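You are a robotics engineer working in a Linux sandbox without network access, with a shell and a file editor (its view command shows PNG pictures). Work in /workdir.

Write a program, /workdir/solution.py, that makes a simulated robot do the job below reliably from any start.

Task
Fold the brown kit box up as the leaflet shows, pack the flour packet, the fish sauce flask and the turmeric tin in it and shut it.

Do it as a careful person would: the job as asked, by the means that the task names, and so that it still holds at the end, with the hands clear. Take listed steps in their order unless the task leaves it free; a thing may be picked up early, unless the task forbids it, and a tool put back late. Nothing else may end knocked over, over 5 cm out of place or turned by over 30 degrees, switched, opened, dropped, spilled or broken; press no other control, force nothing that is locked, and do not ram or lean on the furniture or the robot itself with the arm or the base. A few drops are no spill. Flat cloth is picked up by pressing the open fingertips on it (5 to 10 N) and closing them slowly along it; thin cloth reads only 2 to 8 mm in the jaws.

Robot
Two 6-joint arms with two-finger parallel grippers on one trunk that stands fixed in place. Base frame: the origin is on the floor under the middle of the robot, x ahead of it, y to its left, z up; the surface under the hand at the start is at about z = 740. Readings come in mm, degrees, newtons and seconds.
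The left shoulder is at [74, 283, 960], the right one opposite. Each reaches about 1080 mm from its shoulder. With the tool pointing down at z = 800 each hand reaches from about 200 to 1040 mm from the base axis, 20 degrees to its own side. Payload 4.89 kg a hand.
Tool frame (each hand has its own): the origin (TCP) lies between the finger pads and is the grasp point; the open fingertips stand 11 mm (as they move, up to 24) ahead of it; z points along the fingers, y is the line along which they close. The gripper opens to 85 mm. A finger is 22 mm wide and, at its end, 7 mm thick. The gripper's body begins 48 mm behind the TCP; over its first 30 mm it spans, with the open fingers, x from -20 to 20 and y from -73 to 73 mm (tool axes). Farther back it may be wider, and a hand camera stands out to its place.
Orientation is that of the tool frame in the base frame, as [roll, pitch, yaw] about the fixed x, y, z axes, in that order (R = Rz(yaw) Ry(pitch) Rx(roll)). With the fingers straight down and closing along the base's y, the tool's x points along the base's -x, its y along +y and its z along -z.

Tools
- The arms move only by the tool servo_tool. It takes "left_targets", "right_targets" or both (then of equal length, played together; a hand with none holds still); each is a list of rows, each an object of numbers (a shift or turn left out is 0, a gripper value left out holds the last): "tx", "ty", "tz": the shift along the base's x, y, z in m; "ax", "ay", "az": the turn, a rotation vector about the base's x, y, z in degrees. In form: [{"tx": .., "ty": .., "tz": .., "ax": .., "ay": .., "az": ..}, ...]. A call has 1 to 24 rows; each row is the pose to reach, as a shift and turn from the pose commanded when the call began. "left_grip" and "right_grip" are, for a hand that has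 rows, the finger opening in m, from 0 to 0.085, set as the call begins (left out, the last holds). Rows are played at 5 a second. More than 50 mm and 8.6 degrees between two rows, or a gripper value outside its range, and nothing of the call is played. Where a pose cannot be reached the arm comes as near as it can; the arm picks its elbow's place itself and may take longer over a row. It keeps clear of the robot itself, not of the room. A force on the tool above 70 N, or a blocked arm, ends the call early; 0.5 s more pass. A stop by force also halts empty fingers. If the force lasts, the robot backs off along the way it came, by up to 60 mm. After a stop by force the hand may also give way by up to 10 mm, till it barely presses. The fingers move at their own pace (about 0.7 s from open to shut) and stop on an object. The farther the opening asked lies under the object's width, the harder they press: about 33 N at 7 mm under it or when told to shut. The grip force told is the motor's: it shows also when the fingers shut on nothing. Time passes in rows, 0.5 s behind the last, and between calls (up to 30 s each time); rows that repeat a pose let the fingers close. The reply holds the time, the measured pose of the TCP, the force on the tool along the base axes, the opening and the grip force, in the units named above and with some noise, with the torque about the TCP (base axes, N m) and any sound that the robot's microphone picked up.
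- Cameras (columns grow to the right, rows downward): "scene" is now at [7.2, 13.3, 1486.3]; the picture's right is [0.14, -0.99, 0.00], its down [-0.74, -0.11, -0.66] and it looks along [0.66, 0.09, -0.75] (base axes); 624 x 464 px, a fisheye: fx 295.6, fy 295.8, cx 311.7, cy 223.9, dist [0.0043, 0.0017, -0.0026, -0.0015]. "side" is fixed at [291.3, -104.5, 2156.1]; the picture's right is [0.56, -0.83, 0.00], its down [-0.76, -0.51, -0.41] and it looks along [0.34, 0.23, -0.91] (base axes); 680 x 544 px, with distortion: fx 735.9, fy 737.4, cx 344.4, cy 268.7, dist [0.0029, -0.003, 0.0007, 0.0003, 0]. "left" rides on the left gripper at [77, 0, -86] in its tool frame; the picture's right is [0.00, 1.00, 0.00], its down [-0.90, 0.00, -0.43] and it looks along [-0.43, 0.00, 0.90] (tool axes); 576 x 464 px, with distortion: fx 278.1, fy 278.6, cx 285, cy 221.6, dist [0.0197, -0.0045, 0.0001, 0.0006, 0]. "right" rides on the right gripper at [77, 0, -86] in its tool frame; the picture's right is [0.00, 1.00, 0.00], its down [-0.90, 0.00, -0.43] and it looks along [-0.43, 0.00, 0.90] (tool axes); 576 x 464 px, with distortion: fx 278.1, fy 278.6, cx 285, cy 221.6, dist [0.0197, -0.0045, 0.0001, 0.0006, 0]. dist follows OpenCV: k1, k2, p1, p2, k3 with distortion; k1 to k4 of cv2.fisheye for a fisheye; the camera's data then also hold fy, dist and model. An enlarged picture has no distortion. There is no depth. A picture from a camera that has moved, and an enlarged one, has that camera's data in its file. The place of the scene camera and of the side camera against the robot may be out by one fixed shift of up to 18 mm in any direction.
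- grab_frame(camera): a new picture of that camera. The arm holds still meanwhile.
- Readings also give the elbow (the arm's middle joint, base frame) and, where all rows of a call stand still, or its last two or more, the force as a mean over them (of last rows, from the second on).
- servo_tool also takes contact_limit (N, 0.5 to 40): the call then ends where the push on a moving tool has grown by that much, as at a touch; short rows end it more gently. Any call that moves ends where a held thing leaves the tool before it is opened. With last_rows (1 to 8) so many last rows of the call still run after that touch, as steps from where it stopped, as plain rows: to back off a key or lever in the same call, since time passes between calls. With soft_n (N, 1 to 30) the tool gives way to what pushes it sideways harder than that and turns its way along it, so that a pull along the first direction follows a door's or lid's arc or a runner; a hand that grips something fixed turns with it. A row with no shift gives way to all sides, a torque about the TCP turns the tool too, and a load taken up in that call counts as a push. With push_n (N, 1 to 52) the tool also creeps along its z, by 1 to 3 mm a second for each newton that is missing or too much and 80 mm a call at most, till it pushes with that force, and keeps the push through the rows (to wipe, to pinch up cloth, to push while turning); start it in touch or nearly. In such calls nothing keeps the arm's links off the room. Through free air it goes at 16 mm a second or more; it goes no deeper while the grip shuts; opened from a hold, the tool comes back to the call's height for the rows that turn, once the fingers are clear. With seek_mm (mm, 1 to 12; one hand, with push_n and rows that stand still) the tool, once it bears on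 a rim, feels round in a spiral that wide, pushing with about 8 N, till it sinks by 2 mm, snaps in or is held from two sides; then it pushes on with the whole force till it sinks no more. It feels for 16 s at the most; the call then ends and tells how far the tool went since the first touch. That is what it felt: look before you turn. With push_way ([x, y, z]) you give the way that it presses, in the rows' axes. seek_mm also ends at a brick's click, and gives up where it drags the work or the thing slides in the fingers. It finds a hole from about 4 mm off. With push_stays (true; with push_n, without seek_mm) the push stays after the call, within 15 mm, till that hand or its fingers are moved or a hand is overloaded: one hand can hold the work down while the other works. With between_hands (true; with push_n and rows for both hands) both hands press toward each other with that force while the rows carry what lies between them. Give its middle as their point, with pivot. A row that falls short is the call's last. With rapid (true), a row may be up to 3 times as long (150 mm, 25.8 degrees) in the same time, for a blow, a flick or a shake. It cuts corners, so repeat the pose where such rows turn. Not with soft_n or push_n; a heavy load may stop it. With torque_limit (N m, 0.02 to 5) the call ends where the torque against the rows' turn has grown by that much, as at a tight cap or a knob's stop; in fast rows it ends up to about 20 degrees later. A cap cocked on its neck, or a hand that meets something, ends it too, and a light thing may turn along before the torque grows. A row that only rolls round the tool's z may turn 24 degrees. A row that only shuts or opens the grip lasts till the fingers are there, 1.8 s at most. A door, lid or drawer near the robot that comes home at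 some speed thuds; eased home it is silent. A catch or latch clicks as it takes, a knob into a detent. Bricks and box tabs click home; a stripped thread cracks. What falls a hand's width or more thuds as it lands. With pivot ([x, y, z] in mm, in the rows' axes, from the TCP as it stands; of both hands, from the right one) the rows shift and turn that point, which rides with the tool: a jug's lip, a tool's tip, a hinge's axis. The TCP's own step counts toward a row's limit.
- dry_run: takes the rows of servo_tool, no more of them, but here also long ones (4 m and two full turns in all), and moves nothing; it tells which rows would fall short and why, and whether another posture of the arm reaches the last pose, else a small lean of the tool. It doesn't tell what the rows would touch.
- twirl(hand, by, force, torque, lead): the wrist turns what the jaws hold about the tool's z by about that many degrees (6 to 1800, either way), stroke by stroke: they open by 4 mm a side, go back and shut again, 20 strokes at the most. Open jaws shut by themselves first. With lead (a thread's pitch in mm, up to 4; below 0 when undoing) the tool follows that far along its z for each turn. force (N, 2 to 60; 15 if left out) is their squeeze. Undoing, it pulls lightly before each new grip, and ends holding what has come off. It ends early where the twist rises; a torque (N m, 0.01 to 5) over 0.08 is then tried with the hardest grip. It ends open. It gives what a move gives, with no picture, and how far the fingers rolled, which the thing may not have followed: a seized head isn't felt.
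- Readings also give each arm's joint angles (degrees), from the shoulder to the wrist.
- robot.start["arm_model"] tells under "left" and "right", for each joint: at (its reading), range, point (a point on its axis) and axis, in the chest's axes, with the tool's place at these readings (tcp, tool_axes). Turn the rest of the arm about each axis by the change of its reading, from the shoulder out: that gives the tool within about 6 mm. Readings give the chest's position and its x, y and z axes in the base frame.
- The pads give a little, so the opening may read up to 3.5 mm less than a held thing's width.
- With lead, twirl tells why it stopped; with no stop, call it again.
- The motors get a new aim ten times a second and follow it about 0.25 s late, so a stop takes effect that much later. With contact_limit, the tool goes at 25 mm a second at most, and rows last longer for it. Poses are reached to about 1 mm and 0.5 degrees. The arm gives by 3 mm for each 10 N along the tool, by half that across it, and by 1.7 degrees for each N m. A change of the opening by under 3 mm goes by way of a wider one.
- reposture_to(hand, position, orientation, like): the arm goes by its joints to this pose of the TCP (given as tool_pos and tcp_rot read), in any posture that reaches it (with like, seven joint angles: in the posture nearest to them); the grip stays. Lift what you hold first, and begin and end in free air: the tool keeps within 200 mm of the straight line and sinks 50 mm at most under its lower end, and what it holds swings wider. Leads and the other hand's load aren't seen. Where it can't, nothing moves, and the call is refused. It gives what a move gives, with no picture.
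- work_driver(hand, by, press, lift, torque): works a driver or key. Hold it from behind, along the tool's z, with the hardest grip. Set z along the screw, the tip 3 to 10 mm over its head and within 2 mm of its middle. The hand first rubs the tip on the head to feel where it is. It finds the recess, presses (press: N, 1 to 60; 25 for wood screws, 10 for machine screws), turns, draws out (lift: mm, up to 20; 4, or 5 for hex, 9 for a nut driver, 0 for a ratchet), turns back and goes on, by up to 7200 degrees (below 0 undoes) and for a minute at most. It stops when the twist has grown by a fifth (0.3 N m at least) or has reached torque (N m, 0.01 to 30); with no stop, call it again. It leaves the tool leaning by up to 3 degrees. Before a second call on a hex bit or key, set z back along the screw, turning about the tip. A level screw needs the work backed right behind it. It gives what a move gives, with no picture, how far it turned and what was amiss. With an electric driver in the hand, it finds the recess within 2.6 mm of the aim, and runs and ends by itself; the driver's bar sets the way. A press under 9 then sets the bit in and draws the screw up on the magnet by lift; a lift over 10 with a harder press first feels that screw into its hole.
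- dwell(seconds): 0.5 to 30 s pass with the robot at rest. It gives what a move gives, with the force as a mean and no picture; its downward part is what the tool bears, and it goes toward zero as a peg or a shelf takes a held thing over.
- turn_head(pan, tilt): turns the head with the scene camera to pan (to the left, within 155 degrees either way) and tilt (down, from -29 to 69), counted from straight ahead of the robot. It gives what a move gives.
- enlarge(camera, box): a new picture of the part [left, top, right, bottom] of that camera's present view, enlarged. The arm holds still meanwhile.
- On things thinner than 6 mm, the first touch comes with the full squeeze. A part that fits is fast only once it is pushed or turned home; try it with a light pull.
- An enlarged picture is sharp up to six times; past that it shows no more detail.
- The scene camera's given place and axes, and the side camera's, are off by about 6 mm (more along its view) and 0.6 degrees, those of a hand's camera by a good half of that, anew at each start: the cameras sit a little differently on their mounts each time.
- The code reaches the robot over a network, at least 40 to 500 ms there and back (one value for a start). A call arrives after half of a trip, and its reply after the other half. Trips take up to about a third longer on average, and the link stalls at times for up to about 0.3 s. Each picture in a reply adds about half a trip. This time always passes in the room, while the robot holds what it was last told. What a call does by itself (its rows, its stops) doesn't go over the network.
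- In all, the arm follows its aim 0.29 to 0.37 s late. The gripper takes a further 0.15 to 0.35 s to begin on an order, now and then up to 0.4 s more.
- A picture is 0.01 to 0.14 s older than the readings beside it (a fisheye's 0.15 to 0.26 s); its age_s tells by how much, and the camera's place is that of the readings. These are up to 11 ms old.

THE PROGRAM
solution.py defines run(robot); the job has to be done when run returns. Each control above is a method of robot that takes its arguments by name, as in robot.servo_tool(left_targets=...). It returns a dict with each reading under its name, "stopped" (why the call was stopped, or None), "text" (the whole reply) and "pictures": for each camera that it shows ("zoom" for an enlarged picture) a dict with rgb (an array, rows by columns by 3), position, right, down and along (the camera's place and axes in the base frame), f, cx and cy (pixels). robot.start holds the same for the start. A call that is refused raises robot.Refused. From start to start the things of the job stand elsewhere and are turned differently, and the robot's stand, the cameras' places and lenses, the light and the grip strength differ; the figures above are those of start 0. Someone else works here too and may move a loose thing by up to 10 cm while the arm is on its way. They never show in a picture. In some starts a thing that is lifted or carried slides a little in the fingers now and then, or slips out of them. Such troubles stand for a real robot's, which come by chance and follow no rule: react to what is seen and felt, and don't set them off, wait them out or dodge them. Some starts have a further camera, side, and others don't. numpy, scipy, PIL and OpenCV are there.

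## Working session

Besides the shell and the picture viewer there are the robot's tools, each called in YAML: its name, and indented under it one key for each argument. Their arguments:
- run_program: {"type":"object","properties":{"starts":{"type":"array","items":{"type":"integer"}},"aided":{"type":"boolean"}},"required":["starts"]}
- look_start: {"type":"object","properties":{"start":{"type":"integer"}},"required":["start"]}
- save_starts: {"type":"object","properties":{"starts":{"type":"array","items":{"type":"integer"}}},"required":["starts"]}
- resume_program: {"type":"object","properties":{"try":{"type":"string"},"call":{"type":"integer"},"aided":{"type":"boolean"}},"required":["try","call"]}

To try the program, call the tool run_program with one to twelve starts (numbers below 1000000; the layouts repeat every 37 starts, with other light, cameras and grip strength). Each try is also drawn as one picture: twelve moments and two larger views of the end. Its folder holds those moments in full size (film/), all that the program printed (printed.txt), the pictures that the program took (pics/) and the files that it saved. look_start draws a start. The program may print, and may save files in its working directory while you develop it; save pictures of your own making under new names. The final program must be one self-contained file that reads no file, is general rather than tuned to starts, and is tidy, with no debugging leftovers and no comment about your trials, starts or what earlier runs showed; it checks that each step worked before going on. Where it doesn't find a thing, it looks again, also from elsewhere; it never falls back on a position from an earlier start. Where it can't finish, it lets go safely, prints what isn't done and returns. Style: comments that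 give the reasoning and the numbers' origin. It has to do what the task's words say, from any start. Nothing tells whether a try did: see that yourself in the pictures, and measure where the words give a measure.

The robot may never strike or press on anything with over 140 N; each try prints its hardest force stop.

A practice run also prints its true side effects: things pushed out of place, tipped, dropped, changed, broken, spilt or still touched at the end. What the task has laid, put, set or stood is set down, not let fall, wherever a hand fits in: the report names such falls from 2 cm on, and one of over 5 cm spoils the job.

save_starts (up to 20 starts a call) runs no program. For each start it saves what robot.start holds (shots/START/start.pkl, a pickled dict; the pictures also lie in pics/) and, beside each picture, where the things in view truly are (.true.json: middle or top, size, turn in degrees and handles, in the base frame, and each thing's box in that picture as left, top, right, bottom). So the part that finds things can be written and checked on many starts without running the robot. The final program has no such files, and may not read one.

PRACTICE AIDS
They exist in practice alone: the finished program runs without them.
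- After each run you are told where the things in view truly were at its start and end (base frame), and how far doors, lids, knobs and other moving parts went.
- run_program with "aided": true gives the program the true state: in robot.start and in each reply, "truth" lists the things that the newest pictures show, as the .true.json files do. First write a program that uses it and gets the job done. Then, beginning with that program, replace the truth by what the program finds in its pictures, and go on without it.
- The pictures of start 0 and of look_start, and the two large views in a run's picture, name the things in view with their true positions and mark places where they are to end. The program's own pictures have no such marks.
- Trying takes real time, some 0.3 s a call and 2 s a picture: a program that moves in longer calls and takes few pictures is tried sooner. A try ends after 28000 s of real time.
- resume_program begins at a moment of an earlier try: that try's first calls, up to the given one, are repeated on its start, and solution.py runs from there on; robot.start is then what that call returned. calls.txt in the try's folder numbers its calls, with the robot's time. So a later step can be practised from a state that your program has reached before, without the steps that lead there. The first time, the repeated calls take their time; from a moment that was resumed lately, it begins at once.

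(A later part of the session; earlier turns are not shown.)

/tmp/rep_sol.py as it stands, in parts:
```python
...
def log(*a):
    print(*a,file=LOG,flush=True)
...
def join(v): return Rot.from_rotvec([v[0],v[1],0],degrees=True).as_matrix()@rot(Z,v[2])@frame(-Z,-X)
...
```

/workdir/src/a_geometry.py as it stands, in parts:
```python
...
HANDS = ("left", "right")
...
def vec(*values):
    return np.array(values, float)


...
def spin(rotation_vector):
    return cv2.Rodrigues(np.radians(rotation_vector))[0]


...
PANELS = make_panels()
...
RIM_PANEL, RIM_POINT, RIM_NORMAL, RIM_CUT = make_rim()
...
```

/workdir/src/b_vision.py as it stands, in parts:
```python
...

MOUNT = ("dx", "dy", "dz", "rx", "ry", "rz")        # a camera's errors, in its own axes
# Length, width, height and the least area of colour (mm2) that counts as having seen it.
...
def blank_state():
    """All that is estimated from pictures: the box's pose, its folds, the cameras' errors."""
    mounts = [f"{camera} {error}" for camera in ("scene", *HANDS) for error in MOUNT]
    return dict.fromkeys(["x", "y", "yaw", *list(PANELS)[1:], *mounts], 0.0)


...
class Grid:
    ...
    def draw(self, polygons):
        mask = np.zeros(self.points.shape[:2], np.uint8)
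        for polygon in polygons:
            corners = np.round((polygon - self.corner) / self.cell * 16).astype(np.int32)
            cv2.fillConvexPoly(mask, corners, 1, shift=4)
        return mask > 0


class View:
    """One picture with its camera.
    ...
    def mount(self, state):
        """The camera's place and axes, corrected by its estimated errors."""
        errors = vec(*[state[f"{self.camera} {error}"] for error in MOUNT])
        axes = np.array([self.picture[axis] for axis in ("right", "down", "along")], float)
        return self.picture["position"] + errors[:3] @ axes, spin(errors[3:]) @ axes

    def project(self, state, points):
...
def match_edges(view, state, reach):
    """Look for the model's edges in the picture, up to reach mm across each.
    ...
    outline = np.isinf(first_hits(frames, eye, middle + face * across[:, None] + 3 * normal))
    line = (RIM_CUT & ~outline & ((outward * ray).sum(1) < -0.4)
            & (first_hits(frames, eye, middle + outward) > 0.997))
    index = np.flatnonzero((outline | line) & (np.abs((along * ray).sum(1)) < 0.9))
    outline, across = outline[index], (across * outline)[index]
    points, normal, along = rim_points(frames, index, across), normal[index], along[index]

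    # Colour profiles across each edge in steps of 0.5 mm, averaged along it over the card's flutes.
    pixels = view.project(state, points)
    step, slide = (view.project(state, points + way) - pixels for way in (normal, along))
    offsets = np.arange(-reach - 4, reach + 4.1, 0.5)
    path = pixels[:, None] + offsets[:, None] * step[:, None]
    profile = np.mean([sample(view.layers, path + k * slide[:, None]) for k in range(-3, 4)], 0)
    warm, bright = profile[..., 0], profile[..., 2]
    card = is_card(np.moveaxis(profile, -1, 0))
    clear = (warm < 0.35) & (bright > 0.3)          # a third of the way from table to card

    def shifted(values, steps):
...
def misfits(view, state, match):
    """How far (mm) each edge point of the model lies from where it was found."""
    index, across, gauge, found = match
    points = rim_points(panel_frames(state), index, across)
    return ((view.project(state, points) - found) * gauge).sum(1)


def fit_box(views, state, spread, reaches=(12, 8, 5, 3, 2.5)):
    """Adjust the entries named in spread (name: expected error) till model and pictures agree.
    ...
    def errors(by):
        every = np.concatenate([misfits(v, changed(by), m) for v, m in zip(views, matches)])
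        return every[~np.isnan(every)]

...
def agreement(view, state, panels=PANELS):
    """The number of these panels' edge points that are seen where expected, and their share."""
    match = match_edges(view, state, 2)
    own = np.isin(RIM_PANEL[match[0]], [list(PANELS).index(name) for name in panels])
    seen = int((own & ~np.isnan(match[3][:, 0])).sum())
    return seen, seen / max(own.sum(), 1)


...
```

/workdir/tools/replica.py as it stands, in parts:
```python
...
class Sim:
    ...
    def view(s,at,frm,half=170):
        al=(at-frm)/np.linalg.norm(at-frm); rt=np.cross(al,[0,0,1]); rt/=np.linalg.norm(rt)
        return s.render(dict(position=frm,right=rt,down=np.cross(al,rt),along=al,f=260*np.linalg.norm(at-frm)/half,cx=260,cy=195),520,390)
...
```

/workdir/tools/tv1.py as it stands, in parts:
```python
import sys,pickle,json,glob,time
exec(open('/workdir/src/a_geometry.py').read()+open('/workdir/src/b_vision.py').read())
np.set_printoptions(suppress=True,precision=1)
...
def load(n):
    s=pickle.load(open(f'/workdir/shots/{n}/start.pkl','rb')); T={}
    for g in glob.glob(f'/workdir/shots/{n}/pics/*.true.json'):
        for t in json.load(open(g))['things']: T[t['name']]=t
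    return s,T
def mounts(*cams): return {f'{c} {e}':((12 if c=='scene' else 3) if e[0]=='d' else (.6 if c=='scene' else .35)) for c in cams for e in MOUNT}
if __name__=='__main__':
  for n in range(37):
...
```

```bash
cd /workdir; python3 - <<'E'
import re
p='src/b_vision.py'; s=open(p).read()
s=s.replace('''MOUNT = ("dx", "dy", "dz", "rx", "ry", "rz")        # a camera's errors, in its own axes''','''# A camera's errors: a shift and a turn in its own axes, and by how much blur widens an outline.
MOUNT = ("dx", "dy", "dz", "rx", "ry", "rz", "halo")''')
s=s.replace("spin(errors[3:]) @ axes","spin(errors[3:6]) @ axes")
s=s.replace("    return ((view.project(state, points) - found) * gauge).sum(1)","    halo = state[view.camera + \" halo\"] * (across != 0)\n    return ((view.project(state, points) - found) * gauge).sum(1) + halo")
s=s.replace("pixels = view.project(state, points)\n    step, slide = (view.project(state, points + way) - pixels for way in (normal, along))","pixels = view.project(state, points)\n    step, slide = (view.project(state, points + way) - pixels for way in (normal, along))")
open(p,'w').write(s)
p='tools/tv1.py'; s=open(p).read()
s=s.replace("((12 if c=='scene' else 3) if e[0]=='d' else","(1 if e=='halo' else (12 if c=='scene' else 3) if e[0]=='d' else")
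open(p,'w').write(s)
E
cat > /tmp/t2.py <<'E'
import sys; sys.path.insert(0,'/workdir/tools')
from tv1 import *
def pic(f):
    p={k:(np.array(v) if isinstance(v,list) else v) for k,v in json.load(open(f+'.json')).items()}; p['rgb']=cv2.imread(f+'.png')[:,:,::-1].copy(); return p
out=[]
for n,c in((21,'left'),(26,'right')):
    s,T=load(n); b=T['brown kit box']; v=View(c,s['pictures'][c]); st=blank_state(); st.update(x=b['centre'][0],y=b['centre'][1],yaw=b['yaw'])
    st,k=fit_box([v],st,mounts(c)); print(k,{k:round(float(x),2) for k,x in st.items() if x}); m=match_edges(v,st,2.5); e=misfits(v,st,m); print(np.nanstd(e))
    out.append(draw(v,st))
cv2.imwrite('/workdir/pics/o.jpg',np.hstack(out)[:,:,::-1])
E
python3 /tmp/t2.py
```

```text
327 {'x': 720.0, 'y': -209.0, 'yaw': -11.0, 'left dx': 5.07, 'left dy': 0.44, 'left dz': 4.8, 'left rx': 0.23, 'left ry': 0.12, 'left rz': -0.12, 'left halo': 0.3}
0.440800235628168
259 {'x': 720.0, 'y': -74.0, 'yaw': -8.0, 'right dx': -1.88, 'right dy': 0.16, 'right dz': 4.9, 'right rx': -0.07, 'right ry': 0.18, 'right rz': 0.09, 'right halo': 0.03}
0.42216804173624095
```

View /workdir/pics/o.jpg

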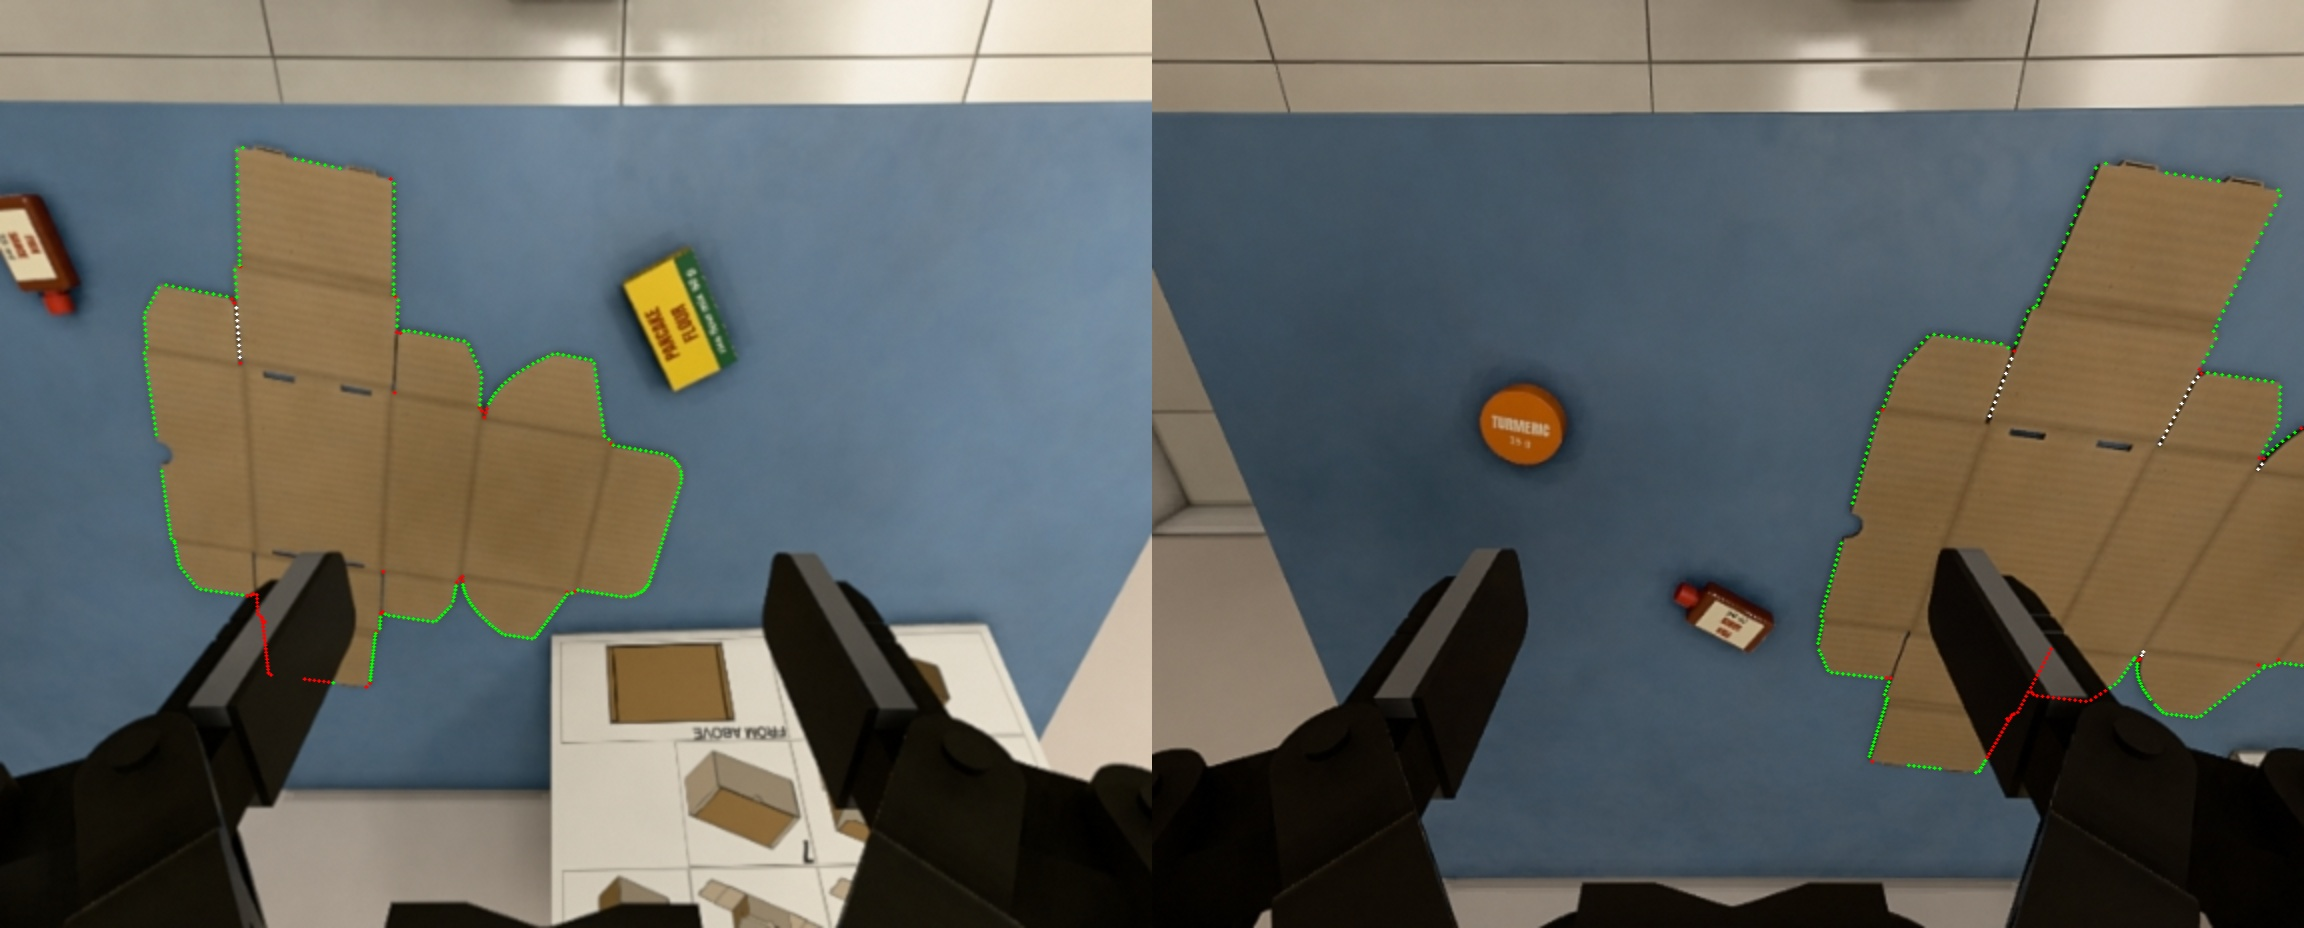

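```bash
cd /workdir; cat > /tmp/t3.py <<'E'
import sys; sys.path.insert(0,'/workdir/tools')
from tv1 import *
M=[];R={}
for n in range(37):
    s,T=load(n); b=T['brown kit box']
    for c in('left','right'):
        v=View(c,s['pictures'][c]); st=blank_state(); st.update(x=b['centre'][0],y=b['centre'][1],yaw=b['yaw'])
        st,k=fit_box([v],st,{k:x*2 for k,x in mounts(c).items()})
        if k<200: continue
        M.append([st[f'{c} {e}'] for e in MOUNT]); m=match_edges(v,st,2.5); e=misfits(v,st,m)
        for i,a,x in zip(m[0],m[1],e):
            if a and not np.isnan(x): R.setdefault(i,[]).append(x)
np.set_printoptions(precision=2); print(len(M),np.mean(M,0),np.std(M,0))
out={}
for i,x in sorted(R.items()):
    if len(x)>8: out.setdefault((list(PANELS)[RIM_PANEL[i]],tuple(RIM_NORMAL[i][:2].round(2).tolist())),[]).append(np.median(x))
for k,x in out.items():
    if 'right' not in k[0] and max(map(abs,x))>.3: print(k,np.round(x,1)[::max(1,len(x)//6)])
E
python3 /tmp/t3.py
```

```text
55 [ 0.02  0.31 -1.01  0.01 -0.03  0.    0.15] [2.6  1.73 4.36 0.15 0.23 0.28 0.19]
('front', (0.0, -1.0)) [0.4 0.1 0.  0.1 0.  0. ]
('lid', (1.0, -0.0)) [-2.  -0.3]
('lid', (0.0, 1.0)) [-0.5 -0.9]
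('lid', (-1.0, -0.0)) [-1.2]
('tuck', (1.0, -0.0)) [-1.  -0.4 -0.2 -0.2 -0.3 -0.3 -0.3 -0.3 -0.2  0. ]
('tuck', (0.73, 0.68)) [-0.3 -0.5 -0. ]
('tuck', (-0.73, 0.68)) [-0.2 -0.5 -0.5]
('tuck', (-0.94, 0.34)) [-0.5 -0.3]
('tuck', (-1.0, -0.0)) [-0.2 -0.3 -0.3 -0.3 -0.2 -0.3 -0.2 -0.2 -0.5 -1.3]
('left front ear', (-0.74, 0.67)) [-0.4]
('left front ear', (-0.06, -1.0)) [ 0.2 -0.  -0.1 -0.1 -0.3 -0.9]
('left back ear', (-0.74, -0.67)) [-0.8 -0.1]
('left back ear', (-1.0, 0.0)) [ 0.  -0.  -0.1 -0.1 -0.1 -0.1 -0.1 -0.1 -0.   0.3]
('left back ear', (-0.5, 0.86)) [ 0.4 -0.   0.   0.   0.1  0.4]
('left back ear', (-0.06, 1.0)) [ 0.3 -0.  -0.  -0.  -0.2 -0.8]
('left wing', (-0.35, -0.94)) [0.  0.  0.3]
('left wing', (-1.0, 0.0)) [ 0.1 -0.1 -0.1 -0.1 -0.1 -0.1  0.3]
('left wing', (-0.34, 0.94)) [0.5 0.2 0.  0.  0.  0.1 0. ]
('left outer', (-0.0, -1.0)) [-0.5 -0.2 -0.2 -0.1  0. ]
('left outer', (-1.0, 0.0)) [-2.  -0.7]
('left outer', (-0.0, 1.0)) [ 0.2 -0.1 -0.2 -0.2 -0.6]
('left top', (-0.0, -1.0)) [-1.6 -0. ]
('left top', (-0.0, 1.0)) [ 0.2 -1.2]
('left inner', (-0.04, -1.0)) [ 0.  -0.  -0.   0.   0.   0.  -0.   0.4]
('left inner', (-1.0, 0.0)) [0.5 0.  0.2 0.2 0.2 0.2 0.1 0.  0.6]
('left inner', (-0.04, 1.0)) [ 0.6  0.   0.  -0.  -0.   0.   0.   0.2]
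```

```bash
cd /workdir; cat > tools/tv2.py <<'E'
import sys; sys.path.insert(0,'/workdir/tools')
from tv1 import *
def pic(f):
    p={k:(np.array(v) if isinstance(v,list) else v) for k,v in json.load(open(f+'.json')).items()}; p['rgb']=cv2.imread(f+'.png')[:,:,::-1].copy(); return p
SH={'bwall':'back','fwall':'front','lid':'lid','tflap':'tuck'}
for h in HANDS: SH.update({h[0]+'fear':h+' front ear',h[0]+'bear':h+' back ear',h[0]+'owall':h+' outer',h[0]+'iwall':h+' inner',h[0]+'wtop':h+' top',h[0]+'lwing':h+' wing'})
def series(d):
    F=[f[:-4] for f in sorted(glob.glob(f'/workdir/runs/{d}/pics/*zoom.png'))]; L=[l for l in open(f'/workdir/runs/{d}/log.txt') if l.startswith('  snap')]; st=blank_state(); out=[]
    for f,l in zip(F,L):
        a={SH[k]:float(v) for k,v in re.findall(r'(\w+)=(-?[\d.]+)',l)}; c,yaw,_=eval(l[l.index('box (')+4:]); st={**st,**a,'x':c[0],'y':c[1],'yaw':yaw}; out.append((f,st,a))
    return out
if __name__=='__main__':
    S=series(sys.argv[1]); rng=np.random.default_rng(0)
    v=View('scene',pic(S[0][0])); cal,k=fit_box([v],S[0][1],mounts('scene'),(30,20,12,8,5,3,2.5)); cal={k:x for k,x in cal.items() if k.startswith('scene')}; print(k,np.array(list(cal.values())))
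    ims=[]
    for i,(f,tr,a) in enumerate(S):
        v=View('scene',pic(f)); tr={**tr,**cal}; sp=dict(x=4,y=4,yaw=2,**{k:4 for k in list(PANELS)[1:] if abs(tr[k])>.1 or k=='lid' and tr['back']})
        st={**tr,**{k:tr[k]+rng.normal()*s*.7 for k,s in sp.items()}}; t0=time.time(); st,k=fit_box([v],st,sp)
        print(i,f[-8:-5],k,'%.2f'%agreement(v,st)[1],vec(*[st[k]-tr[k] for k in('x','y','yaw')]),' '.join(f"{s}{st[k]-tr[k]:+.1f}" for s,k in SH.items() if k in a),'%.1fs'%(time.time()-t0)); ims.append(draw(v,st,2,1))
    ix=[int(x) for x in sys.argv[2:]]
    if ix: cv2.imwrite('/workdir/pics/o.jpg',np.vstack([np.hstack([ims[j] for j in ix[i:i+3]]) for i in range(0,len(ix),3)])[:,:,::-1])
E
python3 tools/tv2.py 025_start0 4 6 8 16 19 26
```

```text
153 [-6.3  8.7 17.6  0.3  0.2 -0.6 -0.2]
0 009 153 0.37 [-0.1 -0.1  0.1]  0.2s
1 016 46 0.11 [ 2.  -3.2 -0.2] fwall+3.6 0.2s
2 021 156 0.38 [-0.1 -0.1 -0.1] bwall+0.7 fwall-1.3 lid-1.2 0.2s
3 033 131 0.34 [-0.9 -0.6 -0.4] bwall-0.7 fwall-1.6 rlwing+0.5 0.2s
4 047 359 0.79 [ 0.3 -0.3 -0.7] bwall+0.1 fwall-0.4 lfear-2.5 rfear-1.9 rlwing-0.2 0.2s
5 053 272 0.65 [-0.6  0.  -0.1] bwall-0.9 fwall-0.5 lfear+0.4 rfear-0.6 0.2s
6 069 262 0.59 [-0.3  0.9 -0.2] fwall-0.4 lfear-0.6 rfear-1.1 rbear-0.3 rlwing+3.0 0.2s
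7 076 273 0.62 [-0.3  0.4 -0.6] bwall-1.0 fwall-0.5 lfear-4.1 rfear+1.1 rbear+1.2 rlwing+1.1 0.2s
8 094 180 0.41 [-0.7 -0.4 -0.6] bwall-0.4 fwall-0.5 lfear+0.9 lbear-0.8 lowall+0.5 liwall+1.4 lwtop+3.0 rfear-6.2 rbear+0.1 rwtop+2.8 0.2s
9 101 254 0.56 [-0.3  0.1 -0.7] fwall-0.6 lfear+5.6 lbear+0.1 lowall+0.1 liwall-1.7 lwtop+0.6 rfear-2.6 rwtop+3.6 0.2s
10 107 218 0.49 [-0.6  0.2 -0.1] bwall-1.2 fwall-0.3 lowall+0.8 liwall-2.1 lwtop+0.2 rfear-2.9 rbear-0.7 rwtop-0.5 rlwing+2.8 0.2s
11 109 198 0.45 [-0.3 -0.6  0.1] bwall+0.2 fwall-0.6 lowall+0.2 liwall+0.1 lwtop-0.8 rfear+1.9 rbear-0.4 rwtop+2.0 rlwing+4.0 0.2s
12 119 107 0.20 [-1.5  2.9 -0.5] bwall+0.2 lfear-0.3 lbear-2.2 lowall-4.0 liwall-1.6 lwtop+0.7 rfear-2.9 rbear-2.9 rwtop+1.0 rlwing+0.8 0.3s
13 122 106 0.23 [-1.2  3.2  0.3] bwall+3.1 lfear+3.5 lbear+1.0 lowall+0.4 liwall+1.9 lwtop+1.9 rfear+0.9 rbear-1.0 rwtop-0.3 rlwing-5.3 0.2s
14 129 168 0.38 [-1.   1.2 -0.2] bwall-0.5 fwall-0.5 lfear-0.1 lbear-4.2 lowall+1.6 liwall-3.3 lwtop-0.3 rlwing+1.6 0.2s
15 135 158 0.35 [-0.3  3.1 -0.3] bwall-5.4 fwall-0.0 lfear+2.6 lbear+4.0 lowall+2.5 liwall+1.5 lwtop+3.0 rowall+1.0 riwall-0.7 rwtop-5.4 0.3s
16 146 88 0.20 [-1.3 -1.7 -0.5] lfear-1.3 lbear+3.9 lowall+1.0 liwall-5.4 lwtop-1.3 rfear-3.7 rbear+5.4 rowall-0.8 riwall-3.6 rwtop+4.6 0.3s
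17 148 86 0.17 [-1.4 -2.8 -0.3] lfear+2.1 lbear+2.3 lowall-2.1 liwall-3.5 lwtop+0.5 rfear-1.3 rbear+3.9 rowall+6.5 riwall+1.6 rwtop-2.2 0.3s
18 155 312 0.73 [-0.5  0.3 -0.5] lfear-0.2 lowall-0.2 liwall-1.4 lwtop+1.6 rfear+3.8 rbear+2.8 rowall-1.0 riwall-2.1 rwtop-3.3 rlwing+1.7 0.3s
19 166 279 0.63 [-0.7 -0.6 -0.4] rlwing+1.9 0.3s
20 178 278 0.62 [-0.  -0.5 -0.7] rlwing+0.3 0.3s
21 189 230 0.54 [-0.2 -4.1 -0.5] rlwing-6.6 0.3s
22 193 308 0.72 [-0.1 -0.5 -0.2] bwall-0.0 fwall+0.7 lid+0.2 rlwing+0.6 0.2s
23 209 257 0.58 [-0.5  3.3 -0.5] fwall-0.2 lid+4.6 tflap-0.0 0.3s
24 214 239 0.54 [-0.6 -0.4 -0.2] fwall-0.0 tflap+2.1 llwing+0.8 0.3s
25 216 256 0.58 [-0.7  1.8 -0.6] fwall-5.9 lid+4.2 tflap+4.4 llwing-3.3 0.3s
26 220 246 0.50 [-0.7  3.5 -0.4] bwall+2.1 fwall+0.2 rlwing+1.0 0.3s
27 224 306 0.81 [-1.2 -3.6 -0.1] lid+1.8 llwing-2.7 rlwing+2.5 0.3s
28 229 243 0.64 [-1.  -0.7 -0.1] bwall-1.4 lid+2.2 tflap+1.0 llwing-2.5 rlwing+0.7 0.3s
29 231 253 0.68 [-1.  -6.1 -0.2] bwall-1.8 fwall-0.1 lid+1.7 tflap+3.0 llwing+3.9 rlwing-3.3 0.3s
30 234 231 0.63 [-0.3  4.1 -0.2] bwall+2.9 fwall-0.2 lid-4.5 tflap+3.9 llwing+1.5 rlwing-0.3 0.3s
31 236 241 0.65 [-0.7  0.  -0.1] bwall-0.3 fwall+2.7 lid-4.5 tflap-2.5 llwing-0.2 rlwing+1.0 0.3s
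32 238 249 0.69 [-0.6 -0.8 -0.2] bwall-0.2 fwall+0.2 lid+1.2 tflap+3.9 llwing-11.4 rlwing-2.0 0.3s
33 240 230 0.72 [ 1.4 -5.3 -0.3] bwall+1.0 fwall-0.1 lid+0.8 tflap+2.1 llwing+1.9 rlwing-2.0 0.3s
34 242 241 0.77 [-1.6  3.9 -0.6] bwall-0.9 fwall-1.1 lid-1.6 tflap-0.4 llwing+5.4 rlwing-2.1 0.3s
35 246 203 0.62 [ 1.8 -4.4 -0.3] bwall+0.9 fwall+1.2 lid+0.3 tflap-0.9 llwing-0.6 rlwing+0.8 0.3s
36 249 225 0.61 [-0.2  3.8 -0.4] bwall-0.7 fwall+2.0 lid+1.9 tflap-1.4 llwing-3.5 rlwing-2.4 0.3s
37 251 242 0.70 [-2.1 -4.  -0.7] bwall-1.1 fwall+0.8 lid-1.9 tflap+2.2 llwing-4.3 rlwing-1.8 0.3s
38 254 293 0.81 [-1.3 -2.3 -0.3] bwall-0.3 lid-0.0 tflap+2.4 llwing+0.1 rlwing-4.0 0.3s
39 255 179 0.72 [-9.4  3.6 -0.9] bwall+1.5 lid-2.7 tflap-3.8 llwing+0.1 rlwing-3.4 0.2s
```

View /workdir/pics/o.jpg

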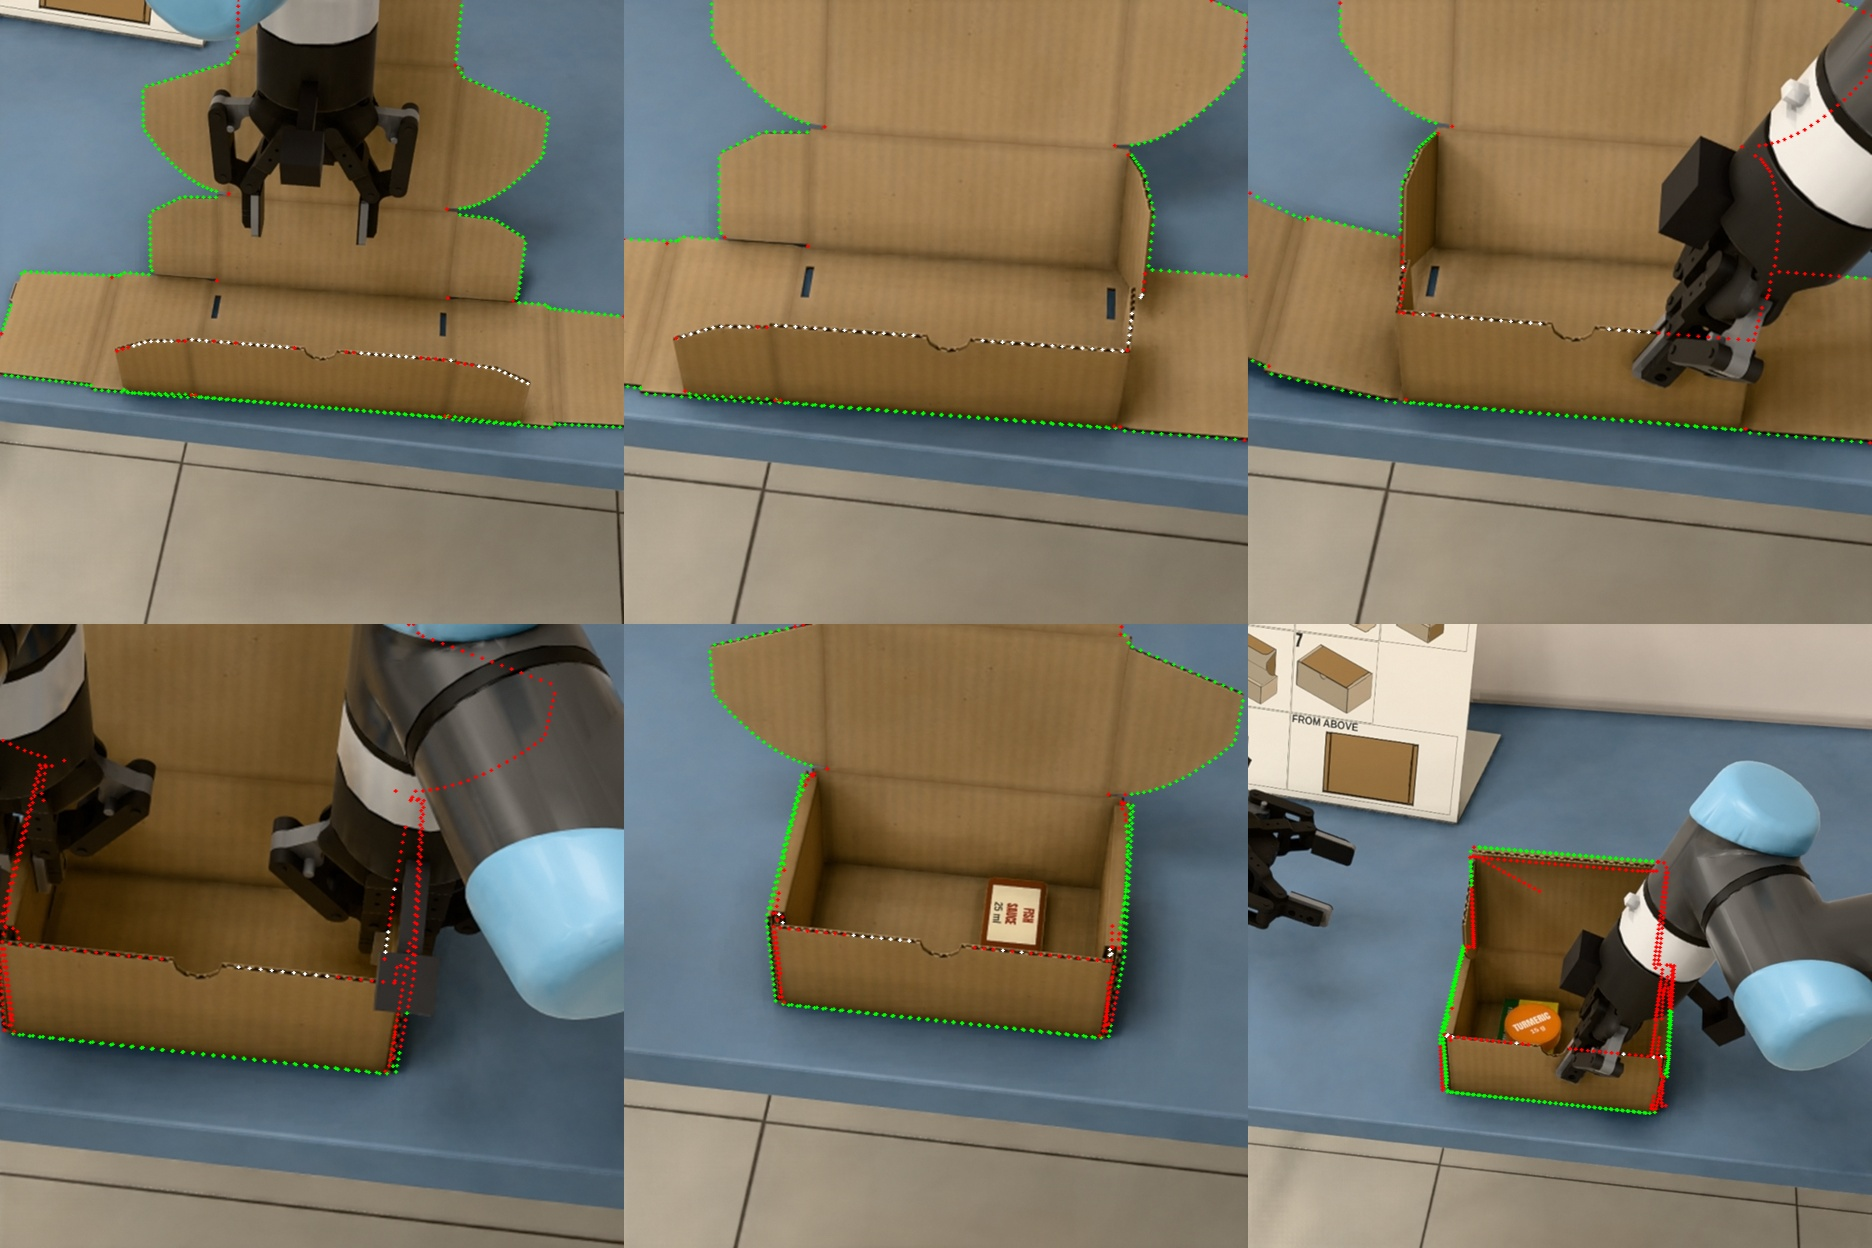

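```bash
cd /workdir; ls; cat src/a_geometry.py
```

```text
L
__pycache__
exp
last
mk
pics
rep
runs
shots
solution.py
src
start0
tools
"""Fold the kit box (a roll-end tuck-top carton), pack the three goods in it and shut it.

The order is the leaflet's: back and front wall, ears, side walls, (goods), tuck and wings, lid.

Two things shape all the motions. The blank weighs next to nothing, so one hand has to hold it
while the other folds. And a crease springs back to 0.5 to 0.6 of the angle it was bent to (the
more, the longer it was held), so whatever has to stand by itself is folded far past upright.

Lengths are in mm, angles in degrees, forces in N. Hand poses are (fingertip point, rotation) in
the box frame: the origin is on the table under the middle of the box's floor, X points to the
right, Y toward the lid and Z up.
"""
import re

import cv2
import numpy as np
from scipy.spatial.transform import Rotation

TABLE = 740.0                       # height of the table top, from the task
X, Y, Z = np.eye(3)
HANDS = ("left", "right")
SIDE = {"left": -1, "right": 1}     # the sign of X on each hand's side
OTHER = {"left": "right", "right": "left"}


class Trouble(Exception):
    """A step did not come out as it should."""


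# ---------------------------------------------------------------------------------- geometry

def vec(*values):
    return np.array(values, float)


def unit(v):
    return v / (np.linalg.norm(v, axis=-1, keepdims=True) + 1e-12)


def sin(degrees):
    return np.sin(np.radians(degrees))


def cos(degrees):
    return np.cos(np.radians(degrees))


def wrap(degrees, period=360):
    return (degrees + period / 2) % period - period / 2


def spin(rotation_vector):
    return cv2.Rodrigues(np.radians(rotation_vector))[0]


def rot(axis, degrees):
    return spin(unit(axis) * degrees)


def rotvec(rotation):
    return Rotation.from_matrix(rotation).as_rotvec(degrees=True)


def mix(first, second, share):
    """The rotation that lies this share (0 to 1) of the way from the first to the second."""
    return spin(rotvec(second @ first.T) * np.clip(share, 0, 1)) @ first


def about(centre, turn, pose, shift=0):
    """The pose turned about a point, then shifted."""
    return centre + turn @ (pose[0] - centre) + shift, turn @ pose[1]


# --------------------------------------------------------------------------------- the blank
# Outlines and creases as measured on pictures of the flat blank. The card is 3 mm thick and
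# folds about its middle plane.

MID = 1.5
WALL_Y, LID_Y, TUCK_Y = 56.5, 130.0, 240.0          # creases across the blank
WING_X, EAR_X, OUTER_X, TOP_X, INNER_X = 82.0, 90.0, 93.5, 166.7, 173.2
HEIGHT = MID + LID_Y - WALL_Y                       # of the folded box
EAR = [(90, 59.7), (138.5, 59.7), (142.8, 64.5), (142.8, 111.8), (118.2, 126.1), (90, 127.7)]
WING = [(82, 132.7), (93.5, 134.1), (103.4, 137.8), (113.9, 144.1), (123.8, 152.4),
        (136.6, 166.4), (146.4, 180), (146.4, 211), (82, 234)]
TUCK = [(77.3, 240), (77.3, 287), (74, 296), (67, 303.5), (57, 307)]


def rectangle(x0, x1, y0, y1):
    return np.array([(x0, y0), (x1, y0), (x1, y1), (x0, y1)], float)


def make_panels():
    """name -> (parent, the way it lies from its crease, the crease's distance, convex outline)."""
    panels = {
        "floor": (None, None, None, rectangle(-OUTER_X, OUTER_X, -WALL_Y, WALL_Y)),
        "front": ("floor", -Y, WALL_Y, rectangle(-EAR_X, EAR_X, -LID_Y, -WALL_Y)),
        "back": ("floor", Y, WALL_Y, rectangle(-EAR_X, EAR_X, WALL_Y, LID_Y)),
        "lid": ("back", Y, LID_Y, rectangle(-WING_X, WING_X, LID_Y, TUCK_Y)),
        "tuck": ("lid", Y, TUCK_Y, np.vstack([TUCK, vec(-1, 1) * TUCK[::-1]])),
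    }
    for hand, s in SIDE.items():
        inner = [(INNER_X, -54), (245.3, -51), (245.3, 51), (INNER_X, 54)]
        for name, parent, crease, outline in (
                ("front ear", "front", EAR_X, vec(1, -1) * EAR),
                ("back ear", "back", EAR_X, EAR),
                ("wing", "lid", WING_X, WING),
                ("outer", "floor", OUTER_X, rectangle(OUTER_X, TOP_X, -58, 58)),
                ("top", hand + " outer", TOP_X, rectangle(TOP_X, INNER_X, -54.3, 54.3)),
                ("inner", hand + " top", INNER_X, inner)):
            panels[f"{hand} {name}"] = (parent, X * s, crease, vec(s, 1) * outline)
    return panels


def sides_of(outline):
    """Start, end and outward normal of each side of a convex outline."""
    ends = np.roll(outline, -1, axis=0)
    normals = unit((ends - outline)[:, ::-1] * (1, -1))
    return outline, ends, normals * np.sign(((outline - outline.mean(0)) * normals).sum(1))[:, None]


PANELS = make_panels()
SIDES = {name: sides_of(panel[3]) for name, panel in PANELS.items()}


def make_rim():
    """Points every 5 mm along all panels' sides: panel, place, outward normal, is it a cut edge."""
    creases = {name: [panel[1:3] for child, panel in PANELS.items()
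                      if panel[0] and name in (child, panel[0])] for name in PANELS}
    rim = []
    for index, name in enumerate(PANELS):
        for start, end, normal in zip(*SIDES[name]):
            count = int(np.ceil(np.linalg.norm(end - start) / 5))
            for share in (np.arange(count) + 0.5) / count:
                x, y = start + (end - start) * share
                notch = abs(x) < 14 and y < -120
                tab = abs(x) > 245 and 15 < abs(y) < 45
                cut = all(abs(way @ (x, y, 0) - far) > 0.1 for way, far in creases[name])
                if not notch and not tab:           # these two are not part of the outlines
                    rim.append((index, (x, y, MID), (*normal, 0), cut))
    return [np.array(column) for column in zip(*rim)]


RIM_PANEL, RIM_POINT, RIM_NORMAL, RIM_CUT = make_rim()


def panel_frames(state):
    """Rotations and shifts that take each panel from the flat blank to the base frame.

    The state holds the box's "x", "y" and "yaw", and each panel's fold under its name.
    """
    frames = {"floor": (rot(Z, state["yaw"]), vec(state["x"], state["y"], TABLE))}
    for name, (parent, way, far, _) in PANELS.items():
        if parent:
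            turn, shift = frames[parent]
            fold = spin(vec(way[1], -way[0], 0) * state[name])
            crease = way * far + Z * MID
            frames[name] = turn @ fold, shift + turn @ (crease - fold @ crease)
    return [np.array(column) for column in zip(*frames.values())]


def rim_points(frames, chosen=slice(None), across=0):
    """The rim's points in the base frame, moved across the card's thickness if asked."""
    turns, shifts = (part[RIM_PANEL[chosen]] for part in frames)
    return np.einsum("nij,nj->ni", turns, RIM_POINT[chosen] + np.outer(across, Z)) + shifts


def first_hits(frames, eye, points):
    """The share of the way from the eye to each point at which card is first met (inf: never)."""
    first = np.full(len(points), np.inf)
    for turn, shift, (starts, _, normals) in zip(*frames, SIDES.values()):
        origin, rays = (eye - shift) @ turn, (points - eye) @ turn
        share = (MID - origin[2]) / (rays[:, 2] + 1e-9)
        met = origin[:2] + share[:, None] * rays[:, :2]
        inside = (met @ normals.T <= (starts * normals).sum(1)).all(1) & (share > 0)
        first[inside] = np.minimum(first, share)[inside]
    return first


def flat_outlines(x, y, yaw):
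    """The flat blank's panels as polygons on the table."""
    return [panel[3] @ rot(Z, yaw)[:2, :2].T + (x, y) for panel in PANELS.values()]
```

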